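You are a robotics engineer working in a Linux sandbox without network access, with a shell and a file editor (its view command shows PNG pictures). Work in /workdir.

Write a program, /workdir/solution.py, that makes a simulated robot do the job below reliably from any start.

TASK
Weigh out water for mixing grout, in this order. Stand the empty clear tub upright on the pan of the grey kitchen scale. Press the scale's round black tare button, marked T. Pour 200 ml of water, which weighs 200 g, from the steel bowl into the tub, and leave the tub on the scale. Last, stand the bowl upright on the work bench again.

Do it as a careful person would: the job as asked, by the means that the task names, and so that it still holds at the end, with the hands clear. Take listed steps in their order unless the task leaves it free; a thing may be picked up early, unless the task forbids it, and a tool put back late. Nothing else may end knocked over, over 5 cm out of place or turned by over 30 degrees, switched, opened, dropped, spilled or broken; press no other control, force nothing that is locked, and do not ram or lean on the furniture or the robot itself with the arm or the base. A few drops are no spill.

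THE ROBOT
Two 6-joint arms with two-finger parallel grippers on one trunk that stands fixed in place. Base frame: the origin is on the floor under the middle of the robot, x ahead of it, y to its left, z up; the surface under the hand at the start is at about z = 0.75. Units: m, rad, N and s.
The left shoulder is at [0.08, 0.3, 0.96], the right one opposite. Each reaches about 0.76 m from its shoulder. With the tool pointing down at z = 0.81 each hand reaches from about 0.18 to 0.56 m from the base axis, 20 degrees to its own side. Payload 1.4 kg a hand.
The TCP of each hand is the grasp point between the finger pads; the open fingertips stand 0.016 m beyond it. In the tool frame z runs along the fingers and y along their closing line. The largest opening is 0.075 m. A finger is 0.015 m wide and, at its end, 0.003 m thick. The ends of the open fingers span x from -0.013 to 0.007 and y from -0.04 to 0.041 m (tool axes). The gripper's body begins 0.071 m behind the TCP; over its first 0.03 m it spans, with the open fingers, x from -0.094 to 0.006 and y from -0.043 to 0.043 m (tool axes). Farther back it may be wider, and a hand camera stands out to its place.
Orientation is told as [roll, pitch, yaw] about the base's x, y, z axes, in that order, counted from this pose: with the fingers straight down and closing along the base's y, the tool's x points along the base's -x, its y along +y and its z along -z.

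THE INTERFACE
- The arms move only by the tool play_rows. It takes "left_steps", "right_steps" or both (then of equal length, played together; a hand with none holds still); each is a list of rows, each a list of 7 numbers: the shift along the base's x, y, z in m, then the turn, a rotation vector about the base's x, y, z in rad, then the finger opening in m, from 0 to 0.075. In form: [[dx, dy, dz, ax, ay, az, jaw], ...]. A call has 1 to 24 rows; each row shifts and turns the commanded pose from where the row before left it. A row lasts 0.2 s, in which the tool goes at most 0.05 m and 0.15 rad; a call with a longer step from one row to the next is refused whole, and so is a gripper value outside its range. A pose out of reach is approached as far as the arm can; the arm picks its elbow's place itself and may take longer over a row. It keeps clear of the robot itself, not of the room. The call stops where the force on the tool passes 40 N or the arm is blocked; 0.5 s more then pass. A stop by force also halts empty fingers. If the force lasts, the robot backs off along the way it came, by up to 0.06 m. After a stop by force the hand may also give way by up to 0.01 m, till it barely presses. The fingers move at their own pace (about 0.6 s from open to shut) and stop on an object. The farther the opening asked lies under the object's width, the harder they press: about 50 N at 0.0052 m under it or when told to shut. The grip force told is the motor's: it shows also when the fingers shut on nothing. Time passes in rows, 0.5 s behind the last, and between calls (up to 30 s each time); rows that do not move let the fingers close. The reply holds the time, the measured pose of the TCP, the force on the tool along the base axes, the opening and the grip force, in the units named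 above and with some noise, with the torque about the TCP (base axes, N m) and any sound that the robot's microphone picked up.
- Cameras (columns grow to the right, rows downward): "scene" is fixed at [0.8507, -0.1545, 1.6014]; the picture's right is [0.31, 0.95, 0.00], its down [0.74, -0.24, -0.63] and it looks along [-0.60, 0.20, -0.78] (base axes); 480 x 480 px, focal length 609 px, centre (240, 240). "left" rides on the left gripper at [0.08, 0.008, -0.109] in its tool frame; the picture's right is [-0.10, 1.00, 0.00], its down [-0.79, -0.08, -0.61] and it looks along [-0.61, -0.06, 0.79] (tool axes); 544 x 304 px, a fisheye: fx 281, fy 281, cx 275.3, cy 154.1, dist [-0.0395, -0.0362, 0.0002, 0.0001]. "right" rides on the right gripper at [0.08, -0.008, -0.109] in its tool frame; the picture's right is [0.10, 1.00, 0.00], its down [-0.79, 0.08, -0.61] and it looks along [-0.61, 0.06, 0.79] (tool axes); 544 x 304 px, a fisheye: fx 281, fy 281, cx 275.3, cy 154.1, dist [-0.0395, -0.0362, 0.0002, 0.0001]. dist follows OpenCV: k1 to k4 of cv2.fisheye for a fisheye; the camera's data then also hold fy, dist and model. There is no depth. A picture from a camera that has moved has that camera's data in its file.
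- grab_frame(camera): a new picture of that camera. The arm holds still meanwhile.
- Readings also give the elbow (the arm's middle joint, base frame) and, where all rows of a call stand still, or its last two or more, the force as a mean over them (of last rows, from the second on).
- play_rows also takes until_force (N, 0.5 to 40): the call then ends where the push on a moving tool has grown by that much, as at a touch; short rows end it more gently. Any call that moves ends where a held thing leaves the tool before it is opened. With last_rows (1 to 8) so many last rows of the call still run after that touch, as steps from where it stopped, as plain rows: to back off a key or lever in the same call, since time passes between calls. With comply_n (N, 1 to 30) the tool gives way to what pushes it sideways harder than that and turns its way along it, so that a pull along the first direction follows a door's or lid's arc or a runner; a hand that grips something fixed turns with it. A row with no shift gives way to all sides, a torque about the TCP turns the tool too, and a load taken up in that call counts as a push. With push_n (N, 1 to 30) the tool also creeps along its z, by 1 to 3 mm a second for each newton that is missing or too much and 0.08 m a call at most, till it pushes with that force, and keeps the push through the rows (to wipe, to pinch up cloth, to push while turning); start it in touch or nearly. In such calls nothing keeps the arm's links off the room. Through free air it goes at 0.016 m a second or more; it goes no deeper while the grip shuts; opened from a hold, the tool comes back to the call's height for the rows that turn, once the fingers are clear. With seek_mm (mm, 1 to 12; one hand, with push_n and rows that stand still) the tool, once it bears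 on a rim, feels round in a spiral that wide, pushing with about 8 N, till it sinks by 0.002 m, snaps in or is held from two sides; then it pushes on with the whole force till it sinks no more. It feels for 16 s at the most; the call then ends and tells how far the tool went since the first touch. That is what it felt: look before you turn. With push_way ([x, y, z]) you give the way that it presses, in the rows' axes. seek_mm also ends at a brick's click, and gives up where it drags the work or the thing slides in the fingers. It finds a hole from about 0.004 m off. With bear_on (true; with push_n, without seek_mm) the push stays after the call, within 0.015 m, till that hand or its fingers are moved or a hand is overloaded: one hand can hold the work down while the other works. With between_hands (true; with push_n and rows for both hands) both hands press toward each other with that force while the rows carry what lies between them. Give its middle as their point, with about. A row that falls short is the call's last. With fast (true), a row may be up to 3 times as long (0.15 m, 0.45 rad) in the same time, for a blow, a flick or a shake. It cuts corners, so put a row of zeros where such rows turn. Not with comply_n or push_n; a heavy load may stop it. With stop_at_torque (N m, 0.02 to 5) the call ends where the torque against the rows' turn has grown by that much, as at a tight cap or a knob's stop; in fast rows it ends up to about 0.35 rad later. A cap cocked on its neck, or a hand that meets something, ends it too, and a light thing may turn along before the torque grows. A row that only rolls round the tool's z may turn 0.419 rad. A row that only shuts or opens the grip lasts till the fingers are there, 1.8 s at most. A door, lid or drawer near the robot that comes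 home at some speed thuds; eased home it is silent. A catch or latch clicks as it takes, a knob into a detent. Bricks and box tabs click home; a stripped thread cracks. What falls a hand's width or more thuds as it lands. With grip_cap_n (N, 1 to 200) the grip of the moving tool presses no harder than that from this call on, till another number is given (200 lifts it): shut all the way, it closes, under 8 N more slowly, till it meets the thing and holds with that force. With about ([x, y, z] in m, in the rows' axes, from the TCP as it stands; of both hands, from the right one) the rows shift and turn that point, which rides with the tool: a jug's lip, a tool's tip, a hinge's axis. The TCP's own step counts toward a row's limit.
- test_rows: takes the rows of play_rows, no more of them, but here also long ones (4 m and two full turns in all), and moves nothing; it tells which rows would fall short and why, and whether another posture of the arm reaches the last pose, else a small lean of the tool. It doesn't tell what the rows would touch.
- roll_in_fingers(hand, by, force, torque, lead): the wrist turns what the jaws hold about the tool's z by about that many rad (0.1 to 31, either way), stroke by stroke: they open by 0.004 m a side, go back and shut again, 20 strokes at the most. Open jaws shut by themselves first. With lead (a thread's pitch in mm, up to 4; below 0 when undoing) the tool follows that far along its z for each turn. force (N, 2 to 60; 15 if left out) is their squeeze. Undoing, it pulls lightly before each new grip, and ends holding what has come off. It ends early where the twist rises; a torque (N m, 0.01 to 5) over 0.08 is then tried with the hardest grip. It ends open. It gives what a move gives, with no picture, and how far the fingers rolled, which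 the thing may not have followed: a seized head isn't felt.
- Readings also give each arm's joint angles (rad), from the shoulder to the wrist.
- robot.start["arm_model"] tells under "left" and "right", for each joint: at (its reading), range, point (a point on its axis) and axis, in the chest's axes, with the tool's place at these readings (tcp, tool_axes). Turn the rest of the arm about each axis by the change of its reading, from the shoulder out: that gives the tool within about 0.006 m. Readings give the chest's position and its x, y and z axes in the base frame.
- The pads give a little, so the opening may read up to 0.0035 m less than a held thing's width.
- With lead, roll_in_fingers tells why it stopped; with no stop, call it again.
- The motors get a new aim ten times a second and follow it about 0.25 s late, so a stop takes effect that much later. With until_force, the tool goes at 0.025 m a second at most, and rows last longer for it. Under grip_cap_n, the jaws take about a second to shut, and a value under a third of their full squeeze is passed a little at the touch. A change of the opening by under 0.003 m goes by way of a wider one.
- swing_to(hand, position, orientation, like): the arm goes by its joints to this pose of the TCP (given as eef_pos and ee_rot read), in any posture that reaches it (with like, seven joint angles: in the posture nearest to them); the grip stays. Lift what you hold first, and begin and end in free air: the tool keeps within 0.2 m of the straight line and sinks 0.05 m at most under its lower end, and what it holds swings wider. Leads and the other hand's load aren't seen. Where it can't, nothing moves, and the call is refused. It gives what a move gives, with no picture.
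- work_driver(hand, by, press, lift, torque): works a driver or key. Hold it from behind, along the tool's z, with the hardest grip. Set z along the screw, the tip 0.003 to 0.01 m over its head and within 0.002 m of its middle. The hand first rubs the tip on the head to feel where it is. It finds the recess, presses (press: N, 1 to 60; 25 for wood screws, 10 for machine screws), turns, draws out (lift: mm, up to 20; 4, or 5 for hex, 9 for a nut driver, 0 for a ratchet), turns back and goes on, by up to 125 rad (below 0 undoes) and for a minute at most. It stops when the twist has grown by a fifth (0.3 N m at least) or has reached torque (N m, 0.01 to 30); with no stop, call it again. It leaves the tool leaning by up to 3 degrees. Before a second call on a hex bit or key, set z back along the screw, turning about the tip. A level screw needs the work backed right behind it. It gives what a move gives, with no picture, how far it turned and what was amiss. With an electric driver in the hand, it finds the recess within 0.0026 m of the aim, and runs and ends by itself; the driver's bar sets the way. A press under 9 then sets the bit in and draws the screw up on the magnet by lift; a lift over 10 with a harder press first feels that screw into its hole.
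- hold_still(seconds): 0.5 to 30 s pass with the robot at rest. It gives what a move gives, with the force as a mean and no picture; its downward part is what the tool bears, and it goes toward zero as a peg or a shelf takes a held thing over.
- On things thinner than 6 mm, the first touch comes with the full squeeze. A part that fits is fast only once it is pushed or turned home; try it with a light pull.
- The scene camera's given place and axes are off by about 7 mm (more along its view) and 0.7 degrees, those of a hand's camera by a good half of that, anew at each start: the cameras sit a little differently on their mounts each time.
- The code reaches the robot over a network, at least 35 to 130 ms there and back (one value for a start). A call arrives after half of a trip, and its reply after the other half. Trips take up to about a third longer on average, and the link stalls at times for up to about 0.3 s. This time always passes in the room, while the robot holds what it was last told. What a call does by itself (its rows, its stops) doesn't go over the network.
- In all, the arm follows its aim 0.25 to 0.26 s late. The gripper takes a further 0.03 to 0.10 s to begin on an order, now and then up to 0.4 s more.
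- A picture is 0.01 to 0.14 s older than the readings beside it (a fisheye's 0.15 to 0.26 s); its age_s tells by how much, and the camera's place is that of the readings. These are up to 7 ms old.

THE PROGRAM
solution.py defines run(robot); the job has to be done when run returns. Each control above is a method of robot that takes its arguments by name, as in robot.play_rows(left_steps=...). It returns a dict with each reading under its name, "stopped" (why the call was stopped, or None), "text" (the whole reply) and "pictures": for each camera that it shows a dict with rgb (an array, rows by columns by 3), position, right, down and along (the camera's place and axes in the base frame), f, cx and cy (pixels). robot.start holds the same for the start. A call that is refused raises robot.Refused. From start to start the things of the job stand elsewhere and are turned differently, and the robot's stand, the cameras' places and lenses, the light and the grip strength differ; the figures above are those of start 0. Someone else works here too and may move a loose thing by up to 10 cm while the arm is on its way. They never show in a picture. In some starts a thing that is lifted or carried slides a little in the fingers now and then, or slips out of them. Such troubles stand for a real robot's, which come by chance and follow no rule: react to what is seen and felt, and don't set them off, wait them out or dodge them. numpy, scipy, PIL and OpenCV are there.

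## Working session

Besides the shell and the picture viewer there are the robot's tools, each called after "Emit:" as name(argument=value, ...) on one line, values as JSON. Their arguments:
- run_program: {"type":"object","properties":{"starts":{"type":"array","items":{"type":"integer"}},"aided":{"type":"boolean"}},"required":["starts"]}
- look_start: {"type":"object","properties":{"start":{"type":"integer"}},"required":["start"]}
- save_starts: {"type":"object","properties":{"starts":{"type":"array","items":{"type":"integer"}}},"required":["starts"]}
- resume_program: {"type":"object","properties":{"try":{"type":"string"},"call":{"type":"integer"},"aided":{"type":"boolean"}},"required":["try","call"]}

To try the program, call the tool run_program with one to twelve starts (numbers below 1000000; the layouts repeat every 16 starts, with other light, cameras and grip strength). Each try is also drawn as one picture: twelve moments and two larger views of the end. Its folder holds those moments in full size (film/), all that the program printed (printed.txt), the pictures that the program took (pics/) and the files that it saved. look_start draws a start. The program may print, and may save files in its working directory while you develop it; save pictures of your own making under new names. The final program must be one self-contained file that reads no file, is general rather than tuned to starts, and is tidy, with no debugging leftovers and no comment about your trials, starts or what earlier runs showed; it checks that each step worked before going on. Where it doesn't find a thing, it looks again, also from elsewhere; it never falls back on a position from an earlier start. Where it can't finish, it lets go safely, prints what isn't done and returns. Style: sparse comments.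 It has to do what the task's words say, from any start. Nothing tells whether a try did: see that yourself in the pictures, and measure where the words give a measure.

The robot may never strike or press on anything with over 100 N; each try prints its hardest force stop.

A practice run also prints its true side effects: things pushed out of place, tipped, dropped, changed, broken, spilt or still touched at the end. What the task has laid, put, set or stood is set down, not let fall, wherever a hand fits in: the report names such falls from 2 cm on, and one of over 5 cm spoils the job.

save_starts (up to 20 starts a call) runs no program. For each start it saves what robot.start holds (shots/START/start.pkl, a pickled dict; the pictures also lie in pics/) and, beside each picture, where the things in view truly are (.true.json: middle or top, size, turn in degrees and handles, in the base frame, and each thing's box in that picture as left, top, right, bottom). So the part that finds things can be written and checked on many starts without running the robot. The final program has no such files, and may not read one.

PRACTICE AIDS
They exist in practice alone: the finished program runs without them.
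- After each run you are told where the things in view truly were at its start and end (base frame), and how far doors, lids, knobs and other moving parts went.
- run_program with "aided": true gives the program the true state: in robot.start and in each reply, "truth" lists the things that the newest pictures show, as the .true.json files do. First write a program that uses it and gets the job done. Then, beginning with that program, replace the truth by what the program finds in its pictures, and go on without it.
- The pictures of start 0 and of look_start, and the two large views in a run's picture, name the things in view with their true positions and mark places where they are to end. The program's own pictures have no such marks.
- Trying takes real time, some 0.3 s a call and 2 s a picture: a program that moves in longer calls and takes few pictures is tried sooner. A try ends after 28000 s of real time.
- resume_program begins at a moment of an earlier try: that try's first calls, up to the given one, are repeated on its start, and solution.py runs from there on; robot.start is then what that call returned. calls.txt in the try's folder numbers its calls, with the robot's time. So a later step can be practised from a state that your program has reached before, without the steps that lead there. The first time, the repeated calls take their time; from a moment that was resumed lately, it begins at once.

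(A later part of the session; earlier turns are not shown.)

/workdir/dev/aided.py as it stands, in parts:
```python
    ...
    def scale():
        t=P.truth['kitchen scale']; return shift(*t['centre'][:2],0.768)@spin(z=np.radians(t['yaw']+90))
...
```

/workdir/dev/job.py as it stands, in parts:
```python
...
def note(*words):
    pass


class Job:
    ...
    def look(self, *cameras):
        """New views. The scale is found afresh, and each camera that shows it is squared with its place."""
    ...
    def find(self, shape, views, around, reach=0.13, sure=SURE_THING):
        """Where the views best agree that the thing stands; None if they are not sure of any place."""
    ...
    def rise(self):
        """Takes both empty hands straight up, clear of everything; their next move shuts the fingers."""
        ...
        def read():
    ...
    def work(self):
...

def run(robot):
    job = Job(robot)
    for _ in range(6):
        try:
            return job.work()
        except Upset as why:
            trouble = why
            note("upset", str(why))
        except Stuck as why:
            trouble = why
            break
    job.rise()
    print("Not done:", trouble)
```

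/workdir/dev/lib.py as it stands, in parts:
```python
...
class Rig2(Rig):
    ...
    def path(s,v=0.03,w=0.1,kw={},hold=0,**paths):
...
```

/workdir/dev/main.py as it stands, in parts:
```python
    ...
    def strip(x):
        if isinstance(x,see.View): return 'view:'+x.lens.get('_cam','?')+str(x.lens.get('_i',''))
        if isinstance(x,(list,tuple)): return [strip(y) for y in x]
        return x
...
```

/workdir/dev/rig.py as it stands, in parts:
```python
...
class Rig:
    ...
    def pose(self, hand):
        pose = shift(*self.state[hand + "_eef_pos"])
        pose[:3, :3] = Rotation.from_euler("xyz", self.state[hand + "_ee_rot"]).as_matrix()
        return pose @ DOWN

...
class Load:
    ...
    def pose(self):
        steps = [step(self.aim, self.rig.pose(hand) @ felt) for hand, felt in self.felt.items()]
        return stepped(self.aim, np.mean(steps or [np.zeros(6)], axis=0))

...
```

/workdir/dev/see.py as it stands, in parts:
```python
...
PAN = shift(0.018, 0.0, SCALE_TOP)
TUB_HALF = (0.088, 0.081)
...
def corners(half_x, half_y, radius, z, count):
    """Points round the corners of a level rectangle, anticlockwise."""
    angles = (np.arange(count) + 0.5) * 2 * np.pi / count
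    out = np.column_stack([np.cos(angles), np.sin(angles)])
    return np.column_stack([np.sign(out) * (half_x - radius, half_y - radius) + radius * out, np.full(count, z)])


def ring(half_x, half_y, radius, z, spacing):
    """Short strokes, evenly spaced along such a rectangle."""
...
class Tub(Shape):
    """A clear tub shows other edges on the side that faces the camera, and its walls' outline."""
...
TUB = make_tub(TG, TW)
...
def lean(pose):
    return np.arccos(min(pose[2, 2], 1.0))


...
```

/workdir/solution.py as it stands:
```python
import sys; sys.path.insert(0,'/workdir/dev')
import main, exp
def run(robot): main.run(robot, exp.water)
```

```bash
cd /workdir; cat dev/see.py; cat dev/digits.py; cat dev/proxy.py; cat dev/rep.py; cat dev/slip2.py; cat dev/pv.py; ls runs
```

```text
import cv2
import numpy as np
from scipy import ndimage
from scipy.spatial.transform import Rotation
from rig import *

BENCH = 0.75
SCALE_TOP = 0.018
DISPLAY = shift(-0.086, 0.0, SCALE_TOP)
BUTTON = shift(-0.086, -0.055, SCALE_TOP + 0.003)
PAN = shift(0.018, 0.0, SCALE_TOP)
TUB_HALF = (0.088, 0.081)
TUB_HEIGHT = 0.116
BOWL_RADIUS = 0.094
BOWL_HEIGHT = 0.09


def corners(half_x, half_y, radius, z, count):
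    """Points round the corners of a level rectangle, anticlockwise."""
    angles = (np.arange(count) + 0.5) * 2 * np.pi / count
    out = np.column_stack([np.cos(angles), np.sin(angles)])
    return np.column_stack([np.sign(out) * (half_x - radius, half_y - radius) + radius * out, np.full(count, z)])


def ring(half_x, half_y, radius, z, spacing):
    """Short strokes, evenly spaced along such a rectangle."""
    path = corners(half_x, half_y, radius, z, 128)
    path = np.vstack([path, path[:1]])
    run = np.r_[0, np.cumsum(np.linalg.norm(np.diff(path, axis=0), axis=1))]
    at = np.linspace(0, run[-1], round(run[-1] / spacing), endpoint=False)[:, None] + (0, 0.001)
    return np.dstack([np.interp(at, run, axis) for axis in path.T])


class Shape:
    """Strokes along a thing's edges. Each weighs three signs: lighter inside, redder inside, any edge."""

    def __init__(self, *parts):
        self.strokes = np.concatenate([strokes for strokes, _ in parts]).astype(np.float32)
        self.weights = np.concatenate([np.tile(w, (len(strokes), 1)) for strokes, w in parts]).astype(np.float32)

    def seen_from(self, eyes):
        return self.strokes, self.weights


class Tub(Shape):
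    """A clear tub shows other edges on the side that faces the camera, and its walls' outline."""

    def __init__(self, *parts, foot, top, wall):
        super().__init__(*[(strokes, near) for strokes, near, _ in parts])
        self.behind = Shape(*[(strokes, far) for strokes, _, far in parts]).weights
        self.foot, self.top, self.wall = foot.astype(np.float32), top.astype(np.float32), np.float32(wall)

    def seen_from(self, eyes):
        along = self.strokes[:, 1] - self.strokes[:, 0]
        outward = np.cross(along, np.float32([0, 0, 1])) * 1000 + np.float32([0, 0, -0.1])
        facing = eyes @ outward.T > (outward * self.strokes[:, 0]).sum(1)
        weights = np.where(facing[..., None], self.weights, self.behind)
        outward = np.cross(np.roll(self.foot, -1, 0) - self.foot, self.top - self.foot)
        facing = (eyes @ outward.T > (outward * self.foot).sum(1)).astype(int)
        change = facing - np.roll(facing, 1, 1)
        at = np.float32(np.linspace(0.05, 0.9, 11)[:, None] + (0, 0.01))[..., None]
        sides = [self.foot[i, None, None] + (self.top - self.foot)[i, None, None] * way
                 for i, way in ((change.argmin(1), at), (change.argmax(1), at[:, ::-1]))]
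        walls = np.broadcast_to(facing.any(1)[:, None, None] * self.wall, (len(eyes), 2 * len(at), 3))
        strokes = np.broadcast_to(self.strokes, (len(eyes), *self.strokes.shape))
        return np.concatenate([strokes, *sides], 1), np.concatenate([weights, walls], 1)


SCALE = Shape((ring(0.109, 0.0845, 0.018, SCALE_TOP, 0.01), (0.0, -0.6, 0.5)),
              (place(DISPLAY, ring(0.0115, 0.03, 0.001, 0.0, 0.005)), (0.5, -0.5, 0.0)),
              (place(BUTTON, ring(0.009, 0.009, 0.009, 0.0, 0.003)), (-1.0, 0.0, 0.0)))
BOWL = Shape((ring(*[BOWL_RADIUS] * 3, 0.089, 0.007), (0.15, -0.3, 0.8)),
             (ring(*[0.087] * 3, 0.088, 0.01), (-0.7, 0.0, 0.2)),
             (ring(*[0.04] * 3, 0.016, 0.01), (0.4, 0.0, 0.0)))
def make_tub(g, w):
    return Tub((ring(g[0], g[1], g[2], g[3], 0.012), w[0], w[1]),
          (ring(g[4], g[5], g[6], g[7], 0.012), w[2], w[3]),
          (ring(g[8], g[9], g[10], g[11], 0.01), w[4], w[5]),
          (ring(g[12], g[13], 0.008, g[14], 0.012), w[6], w[7]),
          foot=corners(g[15], g[16], g[17], 0.005, 24), top=corners(g[18], g[19], g[20], 0.105, 24), wall=w[8])
TG = [0.088, 0.081, 0.03, 0.114, 0.072, 0.065, 0.017, 0.114, 0.065, 0.057, 0.014, 0.003, 0.055, 0.048, 0.003, 0.065, 0.057, 0.014, 0.074, 0.067, 0.018]
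TW = [(0.5, -0.4, 0.2), (0.2, -0.4, 0.3), (-0.3, 0.3, 0.1), (-0.6, 0.3, 0.1), (-1.0, -0.2, 0.2), (0, 0, 0), (0.3, 0, 0), (0.2, 0, 0.1), (-0.9, -0.2, 0.2)]
TUB = make_tub(TG, TW)


class View:
    """A picture, with its edges kept as fields that outlines can be laid over."""

    def __init__(self, picture, tool=None):
        self.lens = picture
        self.rgb = picture["rgb"].astype(np.float32)
        self.pose = np.eye(4)
        self.pose[:3] = np.column_stack([picture[k] for k in ("right", "down", "along", "position")])
        self.on_hand = tool is not None
        self.pivot = (tool if self.on_hand else self.pose)[:3, 3]
        self.lean = 0.05 if self.on_hand else 0.008
        self.squared = False
        self.fields = {}

    def project(self, points):
        """Pixels of points given in the camera's axes."""
        lens = self.lens
        x, y, z = points[..., 0], points[..., 1], points[..., 2]
        if "dist" in lens:
            radius = np.sqrt(x * x + y * y) + 1e-9
            angle = np.minimum(np.arctan2(radius, z), 1.25)
            a2 = angle * angle
            k1, k2, k3, k4 = map(float, lens["dist"])
            gain = angle * (1 + a2 * (k1 + a2 * (k2 + a2 * (k3 + a2 * k4)))) / radius
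        else:
            gain = 1 / np.maximum(z, 1e-3)
        return (float(lens["cx"]) + float(lens["f"]) * x * gain,
                float(lens["cy"]) + float(lens.get("fy", lens["f"])) * y * gain)

    def sample(self, image, pose, points):
        u, v = self.project(place(np.linalg.inv(self.pose) @ pose, points).astype(np.float32))
        return cv2.remap(image, u, v, cv2.INTER_CUBIC)

    def clear(self):
        """Where the picture shows the room, not the lens's border or the hand's own fingers."""
        if not self.on_hand:
            return np.ones(self.rgb.shape[:2], bool)
        grey = cv2.GaussianBlur(self.rgb.mean(2), (0, 0), 1.0)
        dark = grey < 1.45 * np.median(grey[-25:, 200:350])
        dark[:100] = False
        blobs, _ = ndimage.label(ndimage.binary_opening(dark))
        fingers = np.isin(blobs, blobs[-25:, 200:350]) & dark
        return ~ndimage.binary_dilation(fingers | (grey < 6), iterations=3)

    def field(self, blur):
        blur = 0.0 if blur < 0.6 else 1.5 ** round(np.log(blur) / np.log(1.5))
        if not self.fields:
            level, clear = np.log(self.rgb + 12), self.clear()
            slopes = []
            for channel, width in ((level.mean(2), 0.7), (level[..., 0] - level[..., 1], 1.3)):
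                dy, dx = np.gradient(cv2.GaussianBlur(channel, (0, 0), width))
                power = dx * dx + dy * dy
                usual = 0.5 * (power + cv2.GaussianBlur(power, (0, 0), 2.0)) + 2 * np.median(power[clear]) + 1e-7
                slopes.append((dx + 1j * dy) * clear / np.sqrt(usual))
            slopes.append(slopes[0] ** 2)
            self.fields[0.0] = np.array([np.dstack([s.real, s.imag]) for s in slopes], np.float32)
        if blur not in self.fields:
            self.fields[blur] = [cv2.GaussianBlur(f, (0, 0), blur) * np.float32(np.hypot(1, 0.5 * blur))
                                 for f in self.fields[0.0]]
        return self.fields[blur]

    def signs(self, strokes, local, blur):
        ends = strokes.reshape(*strokes.shape[:-3], -1, 3) @ local[:, :3, :3].transpose(0, 2, 1) + local[:, None, :3, 3]
        u, v = self.project(ends)
        inward = (v[:, 1::2] - v[:, ::2]) - 1j * (u[:, 1::2] - u[:, ::2])
        inward /= np.abs(inward) + 1e-9
        u, v = np.ascontiguousarray(u[:, ::2]), np.ascontiguousarray(v[:, ::2])
        pixels = blur * self.lens["f"] / np.linalg.norm(local[:, :3, 3].mean(0))
        found = [cv2.remap(f, u, v, cv2.INTER_LINEAR) for f in self.field(pixels)]
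        return np.stack([f[..., 0] * way.real + f[..., 1] * way.imag
                         for f, way in zip(found, (inward, inward, inward * inward))], -1)

    def match(self, shape, poses, blur):
        """How well the shape's edges lie on the picture's, for each of the poses."""
        values = []
        for first in range(0, len(poses), 1000):
            local = (np.linalg.inv(self.pose) @ poses[first:first + 1000]).astype(np.float32)
            strokes, weights = shape.seen_from(-np.einsum("nij,ni->nj", local[:, :3, :3], local[:, :3, 3]))
            values.append((self.signs(strokes, local, blur) * weights).sum((1, 2)))
        return np.concatenate(values)

    def level_with(self, pose, rotation):
        """Where a thing seen at that pose is, given its true rotation: the rest is the camera's error."""
        error = np.eye(4)
        error[:3, :3] = rotation[:3, :3] @ pose[:3, :3].T
        return shift(*self.pivot) @ error @ shift(*-self.pivot) @ pose

    def square(self, error, landmark):
        """Takes out the camera's error as it showed at the landmark."""
        self.pose, self.pivot = error @ self.pose, landmark[:3, 3]
        self.lean, self.squared = 0.015, True

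    def follow(self, shape, pose):
        """Fits a thing anew near the pose at which the last picture showed it: (score, pose as seen)."""
        give = (0.004, 0.004, 0.003, 0.01, 0.01, 0.015)

        def oddness(poses):
            moves = np.linalg.inv(pose) @ poses
            return ((np.c_[moves[:, :3, 3], Rotation.from_matrix(moves[:, :3, :3]).as_rotvec()] / give) ** 2).sum(1)

        return fit(shape, [self], pose, pose, np.multiply(give, 0.7), oddness, 100)

    def search(self, shape, guesses, floor, count=3):
        """Fits of a standing thing, best first, from the best guesses on a grid: (score, pose as seen)."""

        def oddness(poses):
            up, offset = poses[:, :3, 2], poses[:, :3, 3] - self.pivot
            height = self.pivot[2] + (up * offset).sum(1) - floor(poses)
            return (up[:, :2] ** 2).sum(1) / self.lean ** 2 + (height / (0.01 if self.on_hand and not self.squared else 0.006)) ** 2

        poses = guesses.reshape(-1, 4, 4).copy()
        poses[:, 2, 3] = floor(poses)
        value = self.match(shape, poses, 0.003).reshape(guesses.shape[:3])
        peaks = np.flatnonzero(value == ndimage.maximum_filter(value, 5))
        lean = min(self.lean, 0.035)
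        fits = [fit(shape, [self], guess, guess, (0.007, 0.007, 0.005, lean, lean, 0.07), oddness)
                for guess in poses[peaks[np.argsort(-value.ravel()[peaks])[:count]]]]
        return sorted(fits, key=lambda found: -found[0])


def offsets(steps):
    poses = np.tile(np.eye(4), (len(steps), 1, 1))
    poses[:, :3, :3] = Rotation.from_rotvec(steps[:, 3:]).as_matrix()
    poses[:, :3, 3] = steps[:, :3]
    return poses


def grid(centre, reach_x, reach_y, turns):
    xs, ys = (centre[k] + np.arange(-reach, reach + 0.004, 0.007) for k, reach in enumerate((reach_x, reach_y)))
    steps = np.stack(np.meshgrid(xs, ys, 0, 0, 0, turns, indexing="ij"), -1)
    return offsets(steps.reshape(-1, 6)).reshape(len(xs), len(ys), -1, 4, 4)


def fit(shape, views, guess, frame, spread, oddness, count=200):
    """Shifts and turns the guess in that frame till the shape lies best on the pictures: (score, pose)."""
    random = np.random.default_rng(0)
    inside = np.linalg.inv(frame) @ guess

    def worth(steps, blur):
        poses = frame @ offsets(steps) @ inside
        return sum(view.match(shape, poses, blur) for view in views) - 20 * np.log1p(oddness(poses) / 20), poses

    mean, scatter = np.zeros(6), np.diag(np.square(spread))
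    for blur in np.geomspace(min(0.6 * spread[0], 0.006), 0.0005, 18):
        tries = random.multivariate_normal(mean, scatter, count)
        best = tries[np.argsort(-worth(tries, blur)[0])[:20]]
        scatter = 0.4 * scatter + 0.6 * (best - mean).T @ (best - mean) / len(best)
        mean = best.mean(0)
    scores, poses = worth(mean[None], 0.0)
    return float(scores[0]), poses[0]


def fit_held(shape, views, expected, tool, give):
    """Like fit, for a thing that may have slid or turned in the fingers by about give (tool axes)."""
    back = np.linalg.inv(expected) @ tool

    def oddness(poses):
        slips = np.linalg.inv(tool) @ poses @ back
        return ((np.c_[slips[:, :3, 3], Rotation.from_matrix(slips[:, :3, :3]).as_rotvec()] / give) ** 2).sum(1)

    guesses = [tool @ spin(y=turn) @ np.linalg.inv(back) for turn in (0.0, -0.25, 0.25)]
    return max((fit(shape, views, guess, tool, np.multiply(give, 0.7), oddness, 400) for guess in guesses),
               key=lambda found: found[0])


def heading(pose):
    return np.arctan2(pose[1, 0], pose[0, 0])


def lean(pose):
    return np.arccos(min(pose[2, 2], 1.0))


def apart(a, b):
    return np.linalg.norm((a - b)[:2, 3])


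def on_bench(poses):
    return np.full(len(poses), BENCH)
import cv2
import numpy as np
from see import *

FONT = (
    " .+###+.   :##+    :+###+.  :####+.     :##. .+#####:  .+###+. :######+. :####+:  :####+.          ",
    " +#+.+#:  +###+   .##::+#: :##::+#:    :###. .##:...   +#+::+: .::::+##..##:.:#+..##:.+#:          ",
    ".#+. .#+..:.:#+   .+:  .#+..:.  :#+   .++##. .#+.     .#+.  ..      :#: :#+. .#+.:#+  .#+. .+++:++:",
    ":#+  .+#.   :#+        :#+      :#:   ++:+#. .##:::.  :#+....      .#+. .+#. :#+ :#+  .+#..+#+:+##:",
    ":#+  .+#.   :#+       .##:    :+#+.  :+:.+#. .######: :##+##+.     +#:   :####+. :#+. :##.:#+. .+#:",
    ":#+  .+#.   :#+      :##:    .+##+. .+:  +#. .++:.:#+.:##:.:#+.   .#+    :#++++: .+#++###.:#:   +#:",
    ":#+  .+#.   :#+     :##:       .:#+.+#:..+#:.     .+#::#+  .+#.   +#:   :#+. .+#. .:++:++.+#:   :#:",
    ".#+. .++.   :#+    :#+.    ...  .+#.+#######: .   .+#::#+  .+#.  .##.   +#:  .+#:     .++.+#+. .+#:",
    ".+#: :#+    :#+.  .##:. .  :#+. :#+..:..:+#+.:#+. :#+..+#. :#+.  :#+    :#+. .##..++..:#: :##:.:##:",
    " :##+#+. .:+###++::######+..+#####:      +#. .+##+##:  :##+##:   :#:    .+#++##: .+####+. .:##++##:",
    "  :++:.  .:++++++..:::::+:. .:++:.       ::.  .:++:.    .:+:.    :+:     .:++:.   .:++:.   .::..+#:",
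    "                                                                                           .:. .+#:",
    "                                                                                          .+#+:+#+ ",
    "                                                                                           .:+++:. ",
)
LEGIBLE = 0.87
INK = np.pad(np.float32([[" .:+#".index(dot) for dot in row] for row in FONT]), ((1, 1), (0, 0)))
GLYPHS = [cv2.resize(cell, (18, 32)) for cell in np.hsplit(INK, 11)]


def read_display(view, scale):
    """How clearly the display shows a number (1 at best), and that number."""
    readings = []
    for minus, count in ((0, 1), (0, 2), (0, 3), (11, 1), (11, 2), (11, 3)):
        width = minus + 18 * count + 29
        pitch = min(0.000667, 0.0517 / width)
        across, down = np.meshgrid(np.arange(-48, 49) * pitch, np.arange(-20, 20) * pitch)
        grey = view.sample(view.rgb, scale @ DISPLAY, np.dstack([-down, -across, 0 * down])).mean(2)
        paper = cv2.blur(cv2.morphologyEx(grey, cv2.MORPH_CLOSE, np.ones((11, 11))), (7, 7))
        ink = (1 - grey / np.maximum(paper, 1)) * (np.abs(across) < 0.0285) * (np.abs(down) < 0.0108)
        ink = np.pad(ink, ((0, 0), (4, 4))).astype(np.float32)
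        maps = np.array([cv2.matchTemplate(ink, glyph, cv2.TM_CCOEFF_NORMED) for glyph in GLYPHS])
        left = (97 - width) // 2
        cells = [left + minus + 18 * k for k in range(count)]
        unit = left + width - 19
        total = maps[10, :, unit:unit + 9] + sum(maps[:10, :, x:x + 9].max(0) for x in cells)
        dy, dx = np.unravel_index(total.argmax(), total.shape)
        line = np.zeros_like(ink)
        line[dy + 14:dy + 17, left + dx + 1:left + dx + max(minus - 1, 0)] = 4
        line[dy:dy + 32, unit + dx:unit + dx + 18] = GLYPHS[10]
        value, margin = 0, 1.0
        for x in cells:
            near = maps[:10, max(dy - 1, 0):dy + 2, max(x + dx - 1, 0):x + dx + 2].max((1, 2))
            second, digit = np.argsort(near)[-2:]
            line[dy:dy + 32, x + dx:x + dx + 18] = GLYPHS[digit]
            value, margin = 10 * value + int(digit), min(margin, near[digit] - near[second])
        likeness = cv2.matchTemplate(ink, line, cv2.TM_CCOEFF_NORMED)[0, 0]
        readings.append((float(likeness) - 3 * max(0.04 - float(margin), 0), -value if minus else value))
    return max(readings)
"""Development only: logs every call and reply to log.pkl."""
import pickle, time
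class Proxy:
    def __init__(s,robot):
        s._r=robot; s.start=robot.start; s.Refused=robot.Refused; s.truth={}; s.tag=''; s.log=[]
        s._note('start',{},robot.start)
    def _note(s,name,kw,r):
        for t in r.get('truth',[]) or []: s.truth[t['name']]=t
        keep={k:s.truth[k] for k in s.truth if k.startswith(('reject','water','kitchen','red','mosaic'))}
        s.log.append(dict(call=name,kw=kw,tag=s.tag,truth=keep,r={k:v for k,v in r.items() if k!='truth'},cpu=time.process_time(),wall=time.time()))
    def __getattr__(s,name):
        def f(**kw):
            import sys
            f=sys._getframe(1); names=[]
            while f is not None:
                if f.f_code.co_filename.endswith('job.py') and f.f_code.co_name not in('run','<listcomp>'): names.append(f.f_code.co_name)
                f=f.f_back
            s.tag='.'.join(names[::-1]) or s.tag
            r=getattr(s._r,name)(**kw)
            for c,p in (r.get('pictures') or {}).items(): p['_cam']=c; p['_i']=len(s.log)
            s._note(name,kw,r); return r
        return f
    def save(s): pickle.dump(s.log,open('log.pkl','wb'))
from data import *
from see import *
import job
def e(p,t,mod=np.pi): 
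    d=(p-t)[:3,3]*1000; return '(%d %d %d %d°)'%(*np.round(d),round(np.degrees((heading(p)-heading(t)+mod/2)%mod-mod/2))) if mod else '(%d %d %d)'%tuple(np.round(d))
def report(n,full=False):
    L=tr.load(n); t=0; sc=[]; W=[]; tag=''; prev={}
    for i,x in enumerate(L):
        T=poses(x['truth'])
        if x['call']!='note':
            tag=x['tag']; t=x['r'].get('t',t)
            if x['call'] in('play_rows','hold_still') and tr.extra(x['r']): print('  !',i,t,tag,[l[:150] for l in tr.extra(x['r'])])
            if 'right_finger_gap' in x['r']: st=x['r']
            continue
        w=x['what']; k=x['tag']; short=tag.replace('work.','').replace('.look','').replace('.view','').replace('stand_tub.','').replace('add_water.','')
        if k=='scale': sc.append('%s %d%s'%(w[0][5],w[1],e(w[2],T['scale']) if full and 'scale' in T else ''))
        elif k=='find':
            key=min([k for k in('tub','bowl') if k in T],key=lambda k:apart(T[k],w[2][0][1]))
            print(i,t,short,'| scale',*sc,'|',key,[v[5:] for v in w[0]],[f[:2] for f in w[1]],*['%d%s'%(s,e(p,T[key],np.pi if key=='tub' else 0) if key in T else np.round(p[:2,3],3)) for s,p,_ in w[2]],'at',*( [np.round(T[key][:2,3],3),T[key+'tilt']] if key in T else [])); sc=[]
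        elif k=='held':
            key='bowl' if 'water' in tag else 'tub'; h=up(0.045 if key=='bowl' else 0.058)
            print(i,t,short,'| scale',*sc,'| held',[v[5:] for v in w[0]],round(w[1]),*(['err',e(w[2]@h,T[key]@h,np.pi if key=='tub' else 0),'lean %d true %d'%(np.degrees(lean(w[2])),T[key+'tilt'])] if key in T else []),'vs expected',np.round(step(w[3],w[2])*[1000,1000,1000,57,57,57]).astype(int),'gap',st[('right' if key=='bowl' else 'left')+'_finger_gap']); sc=[]
        elif k=='grams': print(i,t,short,'| scale',*sc,'| grams',[(round(a,2),b) for a,b in w[1]]); sc=[]
        elif k=='display': print(i,t,'display',*sc,round(w[1],2),w[2]); sc=[]
        elif k=='weigh': W.append((t,w[3],w[2],w[1]))
        else: print(i,t,k,w)
    if W: print('pour t %.0f-%.0f, worst likeness %.2f:'%(W[0][0],W[-1][0],min(w[3] for w in W)),*['%d@%.3f'%(w[2],w[1]) if j%3==0 or j>len(W)-4 else w[2] for j,w in enumerate(W)])
    C=[x for x in L if 'wall' in x]; ph={}
    for a,b in zip(C,C[1:]): k=('pour' if '.pour' in b['tag'] else 'rest')+('pic' if b['call']=='grab_frame' else ''); ph[k]=ph.get(k,0)+b['wall']-a['wall']
    print({k:round(v) for k,v in ph.items()},'end',t,'calls',sum(x['call']!='note' for x in L),'pictures',sum(x['call']=='grab_frame' for x in L))
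def up(z): return shift(z=z)
if __name__=='__main__':
    for n in sys.argv[1:]:
        if n[0].isdigit():
            for d in tr.names(n): print('==',d[14:]); report(d,'f' in sys.argv)
from data import *
from see import *
def show(n,a=0,b=10**6):
    L=tr.load(n)
    for i,x in enumerate(L):
        if not a<=i<=b or x['call'] not in('play_rows','hold_still'): continue
        r=x['r']; t=x['truth'].get('water bowl'); c=np.array(t['centre']) if t else np.zeros(3)
        rows=x['kw'].get('right_steps') or x['kw'].get('left_steps')
        print(i,r['t'],x['tag'][-20:],len(rows) if rows else 0,*['%s %s %.1f/%d F%s'%(h[0].upper(),np.round((np.array(r[h+'_eef_pos'])-c)*1000).astype(int),1000*r[h+'_finger_gap'],r[h+'_gripper_force'],np.round(r[h+'_contact_force']).astype(int)) for h in HANDS],c,t and t['tilt'],*[l[:60] for l in tr.extra(r)])
if __name__=='__main__': show(sys.argv[1],*map(int,sys.argv[2:]))
from t2 import *
ims=[]
for a in sys.argv[2:]:
    n,ii=a.split(':'); L=tr.load(n)
    for i in ii.split(','):
        i=max(k for k in range(int(i)+1) if L[k]['call']=='grab_frame'); x=L[i]; c=x['kw']['camera']; im=x['r']['pictures'][c]['rgb'].copy()
        if c!='scene': im=np.ascontiguousarray(im[::-1,::-1])
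        cv2.putText(im,f"{n}:{i} {x['tag'][-40:]}",(4,14),0,0.45,(255,255,0),1); ims.append(im)
sheet(ims,int(sys.argv[1]),'/workdir/pics/v.png')
002_start0
003_start3
004_start3
005_start3
006_start3
007_start0
008_start9
009_start0
010_start0
012_start1
012_start5
013_start13
013_start24
013_start3
013_start4
014_start3
015_start3
016_start3
017_start3
018_start24
019_start24
020_start24
```

```bash
cd /workdir; python - <<'E'
import re
p='dev/job.py'; s=open(p).read()
old=s[s.index('def run(robot):'):]
new='''    def finish(self):
        for _ in range(6):
            try:
                return self.work()
            except Upset as why:
                trouble = why
                note("upset", str(why))
            except Stuck as why:
                trouble = why
                break
        self.rise()
        print("Not done:", trouble)


def run(robot):
    Job(robot).finish()
'''
s=s.replace('\n\n'+old,'\n'+new)
open(p,'w').write(s)
open('dev/exp.py','a').write('''
def rest(robot):
    job=Job(robot); job.rig.jaw={'left':0.0,'right':0.0}
    views=job.look('scene','left','right'); job.tub=job.find(TUB,views,job.scale@PAN); job.tared=True
    job.finish()
''')
open('solution.py','w').write("import sys; sys.path.insert(0,'/workdir/dev')\nimport main, exp\ndef run(robot): main.run(robot, exp.rest)\n")
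E
tail -32 dev/job.py; cat runs/013_start24/calls.txt | sed -n 30,45p
```

```text
                    break
                tip(last - 0.015)
        finally:
            load.sag[2] += 0.01
            tip(0.4, 0.06)
            tip(0.0, 0.05)

    def work(self):
        self.stand_tub()
        views = self.watch() if self.tared else self.tare()
        self.water = self.grams(views)
        if self.water < TARGET - 4:
            self.add_water(views)
            views = self.watch()
        print("The scale shows %d g." % self.grams(views))

    def finish(self):
        for _ in range(6):
            try:
                return self.work()
            except Upset as why:
                trouble = why
                note("upset", str(why))
            except Stuck as why:
                trouble = why
                break
        self.rise()
        print("Not done:", trouble)


def run(robot):
    Job(robot).finish()
30 89.4 s grab_frame
31 92.8 s play_rows
32 93.8 s play_rows
33 95.1 s play_rows
34 97.3 s play_rows
35 100.5 s play_rows
36 103.3 s play_rows
37 103.4 s grab_frame
38 103.5 s grab_frame
39 103.6 s grab_frame
40 109.2 s test_rows
41 111.6 s play_rows
42 111.7 s grab_frame
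43 113.8 s play_rows
44 115.8 s play_rows
45 117.0 s play_rows
```

Emit:
resume_program(try="013_start24", call=39, aided=true)

```text
start 24: the program ran to its end; ended at 217 s after 101 calls; force stops 0; side effects: none; picture: runs/021_start24/film.png
truly, at the start (base frame, m): reject tub middle [0.309, 0.18, 0.808], turned 90.0 degrees; kitchen scale pan top [0.438, -0.02, 0.768], turned -90.0 degrees; kitchen scale tare button middle [0.334, -0.075, 0.769], slid to -0.0 (shut 0.0, open 0.002); water bowl middle [0.367, -0.269, 0.795], turned -28.0 degrees; work bench top [0.598, 0.187, 0.75], turned -90.0 degrees; sponge middle [0.565, -0.375, 0.766]; mosaic sample board middle [0.595, -0.205, 0.756], turned -90.0 degrees; marble chip middle [0.515, -0.1, 0.752], turned 120.0 degrees; red cover mould middle [0.668, 0.285, 0.754], turned -90.0 degrees; kitchen scale middle [0.42, -0.02, 0.759], turned -90.0 degrees; marble chip middle [0.725, -0.235, 0.752], turned -20.0 degrees; marble tile middle [0.637, 0.539, 0.756], turned 97.0 degrees; marble tile middle [0.631, 0.59, 0.756], turned 7.0 degrees; marble tile middle [0.688, 0.545, 0.756], turned 97.0 degrees; marble tile middle [0.625, 0.641, 0.756], turned -83.0 degrees; marble tile middle [0.681, 0.596, 0.756], turned 97.0 degrees
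truly, at the end (base frame, m): reject tub middle [0.445, -0.032, 0.826], turned 91.0 degrees; kitchen scale pan top [0.438, -0.02, 0.768], turned -90.0 degrees; kitchen scale tare button middle [0.334, -0.075, 0.769], slid to -0.0 (shut 0.0, open 0.002); water bowl middle [0.379, -0.272, 0.795], turned -34.0 degrees; work bench top [0.598, 0.187, 0.75], turned -90.0 degrees; kitchen scale middle [0.42, -0.02, 0.759], turned -90.0 degrees; sponge middle [0.565, -0.375, 0.766]; red cover mould middle [0.668, 0.285, 0.754], turned -90.0 degrees; mosaic sample board middle [0.595, -0.205, 0.756], turned -90.0 degrees
truly, parts that move: kitchen scale tare button slides from 0 (shut) to 2 (open) mm: -0 at the start, -0 to -0 on the way, -0 at the end
The scale shows 202 g.
```

```bash
cd /workdir/dev; python rep.py 21; python slip2.py 21 | cut -c1-220
```

```text
== 021_start24
7 103.1 look | scale s 112 l 121 r 122 | tub ['scene1', 'left2', 'right3'] [[103, 55], [81, 59], [89, 69]] 102(-2 0 -3 1°) 80(1 -2 -5 0°) 88(1 5 -3 0°) at [ 0.445 -0.032] 0
15 111.6 finish.watch | scale s 113 l 120 r 123 | tub ['scene9', 'left10', 'right11'] [[102, 56], [80, 59], [87, 67]] 101(-1 0 -3 1°) 79(1 -2 -5 0°) 87(1 4 -2 -1°) at [ 0.445 -0.032] 0
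23 118.8 finish.watch | scale s 114 l 121 r 123 | grams [(0.91, 0), (0.95, 0), (0.96, 0)]
24 118.8 finish.watch | scale | bowl ['scene17', 'left18', 'right19'] [[106, 39], [83, 47], [86, 37]] 106(2 5 2) 82(2 -2 -2) 86(3 1 -4) at [ 0.367 -0.269] 0
28 126.8 finish.take_bowl.sight_bowl | scale | bowl ['right27'] [[86]] 85(0 12 -1) at [ 0.367 -0.269] 0
30 126.8 finish.take_bowl.sight_bowl | scale | bowl ['left29'] [[66]] 65(-4 2 -6) at [ 0.367 -0.269] 0
40 141.9 finish.add_water | scale | tub ['scene39'] [[98, 53]] 97(-1 1 -3 0°) at [ 0.445 -0.032] 0
149 217.1 finish.watch | scale s 116 l 113 r 120 | grams [(0.81, 202), (0.87, 202), (0.92, 202)]
pour t 155-189, worst likeness 0.94: 0@0.540 0 0 0@0.600 5 38 56@0.659 71 82 98@0.694 117 138 153@0.732 166 176 183@0.747 189 192 187@0.638 187 189 192@0.757 195 197 198@0.763 199@0.766 201@0.770 202@0.650
{'restpic': 22, 'rest': 161, 'pour': 835, 'pourpic': 145} end 217.1 calls 102 pictures 43
8 111.6 work.stand_tub.watch 2 L [-39 459 176] 0.0/42 F[ 5 -2  1] R [-76  39 235] 0.0/42 F[ 0  1 -2] [ 0.367 -0.269  0.795] 0
16 118.8 finish.work.watch 2 L [-40 459 176] 0.0/42 F[ 4 -2  1] R [-76  39 236] 0.0/42 F[ 0  0 -2] [ 0.367 -0.269  0.795] 0
26 126.8 .add_water.take_bowl 22 L [-75  62 115] 60.4/0 F[ 3 -6  2] R [-24 -82 105] 59.7/0 F[-1  1  1] [ 0.367 -0.269  0.795] 0
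31 129.2 .add_water.take_bowl 4 L [-87   0  81] 60.4/0 F[ 2 -2  2] R [ -2 -76  83] 59.7/0 F[ 4 -3  1] [ 0.367 -0.269  0.795] 0
32 131.7 .add_water.take_bowl 9 L [-88   2  11] 60.4/0 F[0 0 2] R [ -1 -76  17] 59.7/0 F[-1  0  2] [ 0.367 -0.269  0.795] 0
33 132.9 .add_water.take_bowl 1 L [-89  -6  11] 60.4/0 F[1 0 2] R [ -2 -83  16] 15.4/54 F[-1 -2  3] [ 0.368 -0.261  0.795] 0
34 134.2 .add_water.take_bowl 1 L [-87   2  11] 16.8/55 F[-1  3  2] R [-10 -83  16] 14.7/55 F[-1 -4  1] [ 0.376 -0.266  0.795] 0
35 136.5 work.add_water.carry 8 L [-86   6  17] 16.6/54 F[-2  2 -1] R [-11 -81  21] 14.7/55 F[ 1 -1 -9] [ 0.363 -0.27   0.812] 4
36 137.9 work.add_water.carry 4 L [-86   6  14] 16.6/55 F[ 2 -4 -4] R [-11 -80  20] 14.7/54 F[ 3 -2 -8] [ 0.372 -0.271  0.828] 3
37 141.1 work.add_water.carry 13 L [-86   6  12] 16.2/54 F[ 0  0 -3] R [-10 -80  20] 14.7/54 F[ 1 -1 -8] [ 0.337 -0.249  0.963] 2
38 141.9 work.add_water.carry 1 L [-85   6  12] 16.2/54 F[ 0  4 -4] R [-10 -81  20] 14.7/54 F[ 0  1 -9] [ 0.336 -0.249  0.967] 2
41 147.9 work.add_water.carry 20 L [-85 -12   6] 15.8/55 F[ 1 -4 -2] R [  4 -89  18] 14.7/54 F[-2 -5 -5] [0.342 0.019 0.975] 3
42 148.8 work.add_water.carry 1 L [-85 -11   6] 15.8/55 F[ 2 -5 -1] R [  3 -89  17] 14.7/54 F[ 0 -1 -4] [0.343 0.019 0.974] 3
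43 152.6 k.add_water.pour.tip 16 L [-73 -14  46] 15.7/55 F[-6  3 -8] R [  8 -91   5] 14.7/55 F[-6 -1 -4] [0.327 0.026 0.957] 26
44 153.6 add_water.pour.carry 2 L [-73 -14  46] 15.7/55 F[-5  2 -7] R [  8 -91   6] 14.7/54 F[-5 -2 -4] [0.327 0.026 0.957] 26
45 154.6 add_water.pour.carry 2 L [-72 -14  47] 15.7/55 F[-1 -3 -3] R [  8 -92   5] 14.7/55 F[-1  2  0] [0.333 0.021 0.95 ] 27
50 156.1 ter.pour.trickle.tip 1 L [-71 -15  49] 15.7/55 F[-4  2 -8] R [  9 -91   5] 14.7/54 F[-4 -1 -4] [0.332 0.021 0.947] 29
53 157.1 ter.pour.trickle.tip 1 L [-70 -16  50] 15.7/54 F[-5  2 -8] R [  9 -92   4] 14.7/54 F[-6 -2 -1] [0.333 0.022 0.947] 30
56 158.1 ter.pour.trickle.tip 1 L [-68 -16  53] 15.7/54 F[-2  0 -4] R [  9 -91   4] 14.7/55 F[-5  0 -4] [0.333 0.021 0.946] 32
59 159.2 ter.pour.trickle.tip 1 L [-67 -17  53] 16.2/54 F[ 0 -1 -4] R [  8 -91   3] 14.7/54 F[-1  0 -2] [0.334 0.022 0.947] 33
62 160.3 ter.pour.trickle.tip 1 L [-67 -17  54] 16.2/54 F[-7  6 -7] R [ 10 -91   3] 14.7/55 F[-4 -1 -3] [0.334 0.021 0.946] 33
65 161.3 ter.pour.trickle.tip 1 L [-67 -16  54] 16.2/54 F[-5  2 -6] R [  8 -91   3] 14.7/55 F[-2  0 -2] [0.335 0.021 0.946] 33
68 162.4 ter.pour.trickle.tip 1 L [-66 -17  56] 16.2/55 F[-6  2 -8] R [  9 -91   3] 14.8/55 F[-4 -1 -2] [0.335 0.022 0.946] 34
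71 163.4 ter.pour.trickle.tip 1 L [-65 -18  56] 16.1/54 F[-4  0 -5] R [  9 -92   3] 14.8/54 F[-8 -2 -5] [0.335 0.022 0.947] 35
74 164.5 ter.pour.trickle.tip 1 L [-65 -18  58] 16.1/55 F[-7  5 -8] R [  9 -91   2] 14.8/54 F[-4  0 -3] [0.335 0.022 0.948] 36
77 165.5 ter.pour.trickle.tip 1 L [-64 -18  58] 16.1/54 F[-8  4 -8] R [  9 -91   1] 14.8/55 F[-5 -2 -3] [0.337 0.022 0.951] 37
80 166.6 ter.pour.trickle.tip 1 L [-63 -18  59] 16.1/55 F[-5  3 -6] R [ 10 -91   1] 14.8/54 F[-5 -1 -4] [0.336 0.022 0.951] 37
83 167.6 ter.pour.trickle.tip 1 L [-63 -18  59] 16.1/54 F[ -8   6 -10] R [  9 -91   1] 14.8/54 F[-5  0 -2] [0.336 0.022 0.952] 38
86 168.7 ter.pour.trickle.tip 1 L [-63 -19  60] 16.1/55 F[-7  4 -8] R [  9 -91   1] 14.8/55 F[-9 -2 -3] [0.337 0.022 0.953] 38
89 169.8 ter.pour.trickle.tip 1 L [-63 -18  59] 16.1/55 F[-4  2 -6] R [  9 -91   0] 14.8/55 F[-4 -1 -3] [0.337 0.022 0.954] 38
92 170.8 ter.pour.trickle.tip 1 L [-64 -19  59] 16.1/55 F[-5  3 -6] R [  9 -91   0] 14.8/55 F[-4 -2 -2] [0.337 0.022 0.954] 38
95 171.8 ter.pour.trickle.tip 1 L [-62 -19  60] 16.1/55 F[-9  5 -9] R [ 10 -91   0] 14.8/54 F[-5  0 -4] [0.337 0.022 0.956] 39
98 173.1 k.add_water.pour.tip 2 L [-68 -17  55] 16.1/55 F[ 6 -2  0] R [  9 -91   4] 14.8/55 F[8 3 0] [0.337 0.022 0.945] 33
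99 175.7 .work.add_water.pour 0 L [-68 -17  55] 16.1/54 F[ 4 -1 -2] R [  9 -91   4] 14.8/55 F[4 0 0] [0.337 0.022 0.945] 33
102 177.2 k.add_water.pour.tip 3 L [-63 -19  58] 16.1/55 F[-4  1 -4] R [  9 -91   0] 14.8/54 F[ 0  0 -1] [0.337 0.023 0.954] 38
105 178.2 ter.pour.trickle.tip 1 L [-63 -20  59] 16.1/55 F[-4  2 -6] R [  9 -91   0] 14.8/54 F[-4 -2 -4] [0.337 0.023 0.954] 38
108 179.3 ter.pour.trickle.tip 1 L [-64 -19  60] 16.1/54 F[-9  6 -9] R [  9 -90   0] 14.8/54 F[-6 -2 -4] [0.338 0.022 0.954] 38
111 180.5 ter.pour.trickle.tip 1 L [-64 -19  60] 16.1/55 F[-5  3 -6] R [  8 -90   0] 14.8/55 F[-6 -2 -4] [0.338 0.022 0.954] 38
114 181.6 ter.pour.trickle.tip 1 L [-63 -20  59] 16.1/55 F[-6  4 -8] R [  9 -91  -1] 14.8/54 F[-5 -1 -2] [0.338 0.023 0.956] 39
117 182.6 ter.pour.trickle.tip 1 L [-63 -20  59] 16.1/55 F[-4  3 -6] R [  9 -91   0] 14.8/55 F[-6 -3 -2] [0.338 0.023 0.956] 39
120 183.7 ter.pour.trickle.tip 1 L [-62 -19  60] 16.1/55 F[-5  2 -6] R [ 10 -90   0] 14.8/55 F[-5 -2 -2] [0.337 0.022 0.956] 39
123 184.7 ter.pour.trickle.tip 1 L [-61 -19  60] 16.1/55 F[-5  3 -7] R [  9 -90   0] 14.8/55 F[-5 -1 -3] [0.337 0.022 0.956] 39
126 185.9 k.add_water.pour.tip 2 L [-68 -18  55] 16.1/54 F[ 6 -1 -1] R [  8 -91   4] 14.8/55 F[ 3  0 -1] [0.338 0.022 0.945] 34
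127 188.6 .work.add_water.pour 0 L [-68 -18  55] 16.1/54 F[ 4 -2 -1] R [  8 -91   4] 14.8/55 F[ 4  1 -1] [0.338 0.022 0.945] 34
130 190.5 k.add_water.pour.tip 5 L [-78 -14  38] 16.2/54 F[ 3 -3 -2] R [  7 -91  10] 14.8/54 F[7 4 2] [0.338 0.022 0.958] 20
131 192.7 k.add_water.pour.tip 8 L [-86 -10   9] 16.2/55 F[ 4 -4 -1] R [  5 -91  24] 14.5/54 F[3 4 0] [0.347 0.018 0.96 ] 2
132 193.7 k.add_water.set_down 2 L [-87  -9   8] 15.0/54 F[ 0  0 -5] R [  7 -91  25] 14.5/55 F[-2  1 -5] [0.348 0.016 0.964] 3
133 194.5 k.add_water.set_down 1 L [-87  -9   8] 15.0/55 F[ 2  0 -5] R [  5 -90  25] 14.5/54 F[ 2  1 -3] [0.348 0.017 0.969] 3
134 199.8 k.add_water.set_down 23 L [-87  13   8] 15.1/55 F[-1  5 -4] R [ -9 -82  28] 14.6/55 F[-2  3 -5] [ 0.338 -0.25   0.975] 5
135 200.8 k.add_water.set_down 2 L [-87  13   9] 15.1/54 F[ 0 -1  1] R [-10 -83  29] 14.6/54 F[ 0  4 -3] [ 0.338 -0.251  0.972] 5
136 204.4 k.add_water.set_down 15 L [-87  13  11] 15.1/55 F[-2  5 -1] R [-10 -83  28] 14.6/55 F[0 2 0] [ 0.375 -0.268  0.815] 4
137 205.2 k.add_water.set_down 1 L [-87  13  10] 15.1/54 F[-4  7  1] R [-11 -83  28] 14.6/54 F[ 4 -2 -2] [ 0.377 -0.271  0.811] 4
138 207.8 k.add_water.set_down 10 L [-88   8  11] 15.7/54 F[ 2 -1  5] R [ -7 -83  24] 14.5/54 F[-7 -2 14] [ 0.378 -0.268  0.796] 2
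139 209.2 k.add_water.set_down 1 L [-95   4  17] 49.7/0 F[ 2 -2  3] R [-12 -75  16] 50.5/0 F[ 0 -2  4] [ 0.379 -0.272  0.795] 0
140 211.4 nish.work.watch.rise 8 L [-100    9  147] 49.7/0 F[ 0  0 -3] R [-16 -70 154] 50.5/0 F[-2  0 -4] [ 0.379 -0.272  0.795] 0
141 214.3 nish.work.watch.rise 11 L [-88 271 184] 0.0/40 F[ 2 -4  1] R [-16 -70 154] 50.5/0 F[ 0  0 -2] [ 0.379 -0.272  0.795] 0
142 217.1 finish.work.watch 11 L [-52 465 176] 0.0/40 F[-6  1 -2] R [-90  42 237] 0.4/37 F[-3 -1 -4] [ 0.379 -0.272  0.795] 0
```

View /workdir/runs/021_start24/film.png

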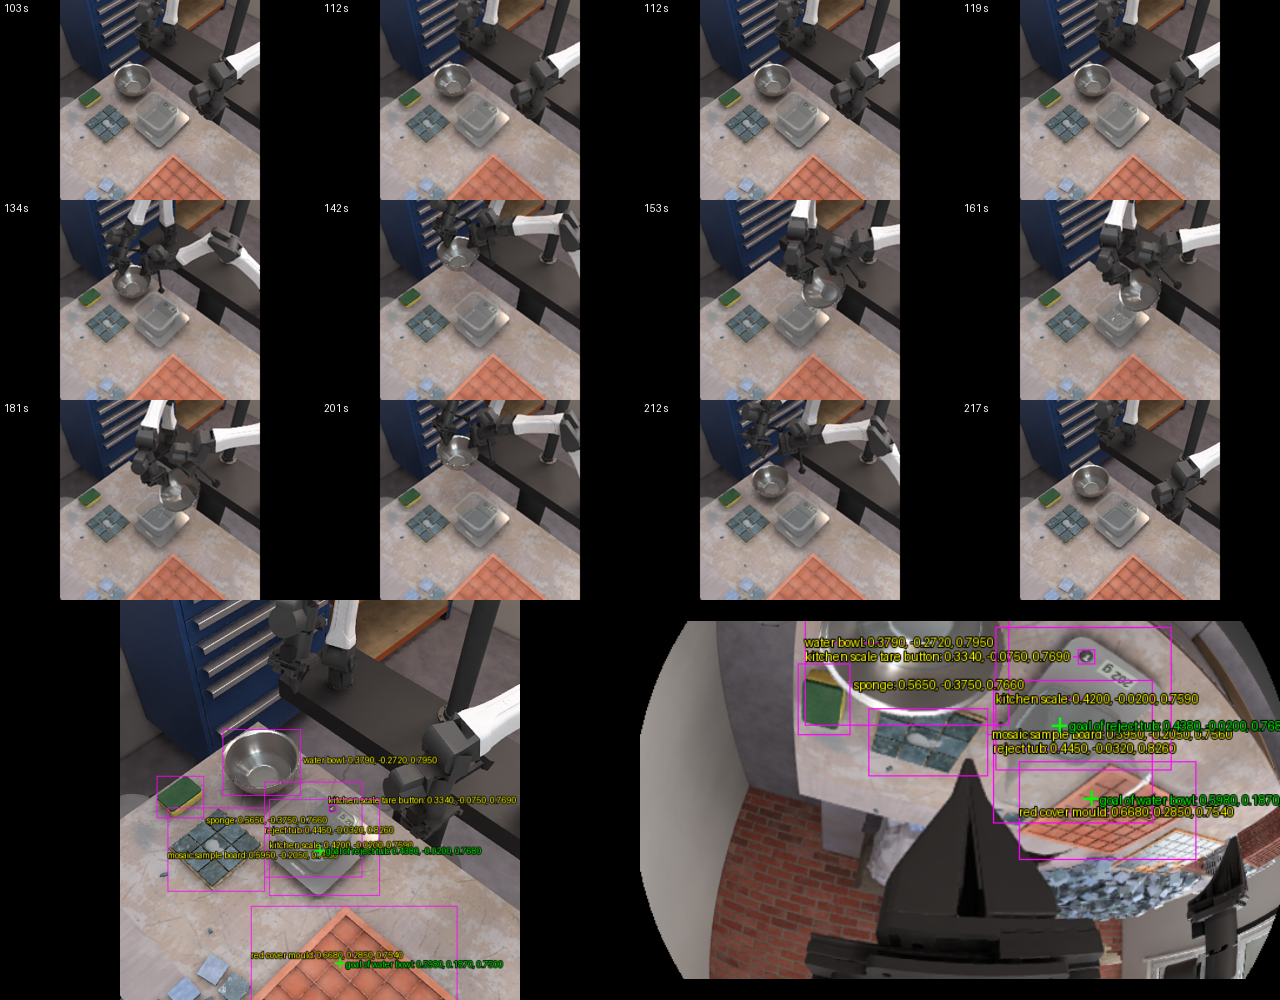

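```bash
cd /workdir; python - <<'E'
p='dev/see.py'; s=open(p).read()
a=s.index('def make_tub'); b=s.index('class View:')
s=s[:a]+'''TUB = Tub((ring(*TUB_HALF, 0.03, 0.114, 0.012), (0.5, -0.4, 0.2), (0.2, -0.4, 0.3)),
          (ring(0.072, 0.065, 0.017, 0.114, 0.012), (-0.3, 0.3, 0.1), (-0.6, 0.3, 0.1)),
          (ring(0.065, 0.057, 0.014, 0.003, 0.01), (-1.0, -0.2, 0.2), (0.0, 0.0, 0.0)),
          (ring(0.055, 0.048, 0.008, 0.003, 0.012), (0.3, 0.0, 0.0), (0.2, 0.0, 0.1)),
          foot=corners(0.065, 0.057, 0.014, 0.005, 24), top=corners(0.074, 0.067, 0.018, 0.105, 24),
          wall=(-0.9, -0.2, 0.2))


'''+s[b:]
s=s.replace('''def lean(pose):
    return np.arccos(min(pose[2, 2], 1.0))


''','')
open(p,'w').write(s)
r=open('dev/rep.py').read()
r=r.replace('import job\n','import job\ndef lean(pose): return np.arccos(min(pose[2, 2], 1.0))\n',1)
open('dev/rep.py','w').write(r)
open('dev/build.py','w').write('''import re, ast
HEAD = \'\'\'"""Weighs out 200 g of water: tub onto the scale, tare, pour from the bowl by the display, bowl back."""
import cv2
import numpy as np
from scipy import ndimage
from scipy.spatial.transform import Rotation
\'\'\'
parts=[]
for f in ('rig','see','digits','job'):
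    s=open('/workdir/dev/%s.py'%f).read()
    s=re.sub(r'^(import|from) .*\\n','',s,flags=re.M)
    s=s.replace('def note(*words):\\n    pass\\n\\n\\n','')
    s=re.sub(r'^ +note\\(.*\\n','',s,flags=re.M)
    parts.append(s.strip('\\n'))
out=HEAD+'\\n'+'\\n\\n\\n'.join(parts)+'\\n'
ast.parse(out); assert 'note(' not in out
open('/workdir/solution.py','w').write(out); print(len(out.splitlines()),'lines, longest',max(map(len,out.splitlines())))
''')
open('dev/stub.py','w').write('''import sys
body=', exp.'+sys.argv[1] if len(sys.argv)>1 else ''
open('/workdir/solution.py','w').write("import sys; sys.path.insert(0,'/workdir/dev')\\nimport main, exp\\ndef run(robot): main.run(robot%s)\\n"%body)
''')
E
python dev/build.py; python -c "import solution"; python -m pyflakes solution.py 2>&1 | head; python dev/stub.py; cat solution.py
```

```text
923 lines, longest 132
python3.13: No module named pyflakes
import sys; sys.path.insert(0,'/workdir/dev')
import main, exp
def run(robot): main.run(robot)
```

Emit:
run_program(starts=[36], aided=true)

```text
start 36: the program ran to its end; ended at 248 s after 168 calls; force stops 0; side effects: none; picture: runs/022_start36/film.png
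truly, at the start (base frame, m): reject tub middle [0.454, 0.301, 0.808], turned 71.0 degrees; kitchen scale pan top [0.538, -0.02, 0.768], turned -90.0 degrees; kitchen scale tare button middle [0.434, -0.075, 0.769], slid to -0.0 (shut 0.0, open 0.002); water bowl middle [0.423, -0.332, 0.795], turned 175.0 degrees; work bench top [0.698, 0.187, 0.75], turned -90.0 degrees; sponge middle [0.665, -0.375, 0.766]; kitchen scale middle [0.52, -0.02, 0.759], turned -90.0 degrees; mosaic sample board middle [0.695, -0.205, 0.756], turned -90.0 degrees; red cover mould middle [0.768, 0.285, 0.754], turned -90.0 degrees; marble tile middle [0.737, 0.539, 0.756], turned 97.0 degrees
truly, at the end (base frame, m): reject tub middle [0.534, -0.021, 0.826], turned 89.0 degrees; kitchen scale pan top [0.538, -0.02, 0.768], turned -90.0 degrees; kitchen scale tare button middle [0.434, -0.075, 0.769], slid to -0.0 (shut 0.0, open 0.002); water bowl middle [0.412, -0.291, 0.795], turned 175.0 degrees; work bench top [0.698, 0.187, 0.75], turned -90.0 degrees; kitchen scale middle [0.52, -0.02, 0.759], turned -90.0 degrees; sponge middle [0.665, -0.375, 0.766]; red cover mould middle [0.768, 0.285, 0.754], turned -90.0 degrees; mosaic sample board middle [0.695, -0.205, 0.756], turned -90.0 degrees
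truly, parts that move: kitchen scale tare button slides from 0 (shut) to 2 (open) mm: -0 at the start, -0 to 2 on the way, -0 at the end
The scale shows 200 g.
```

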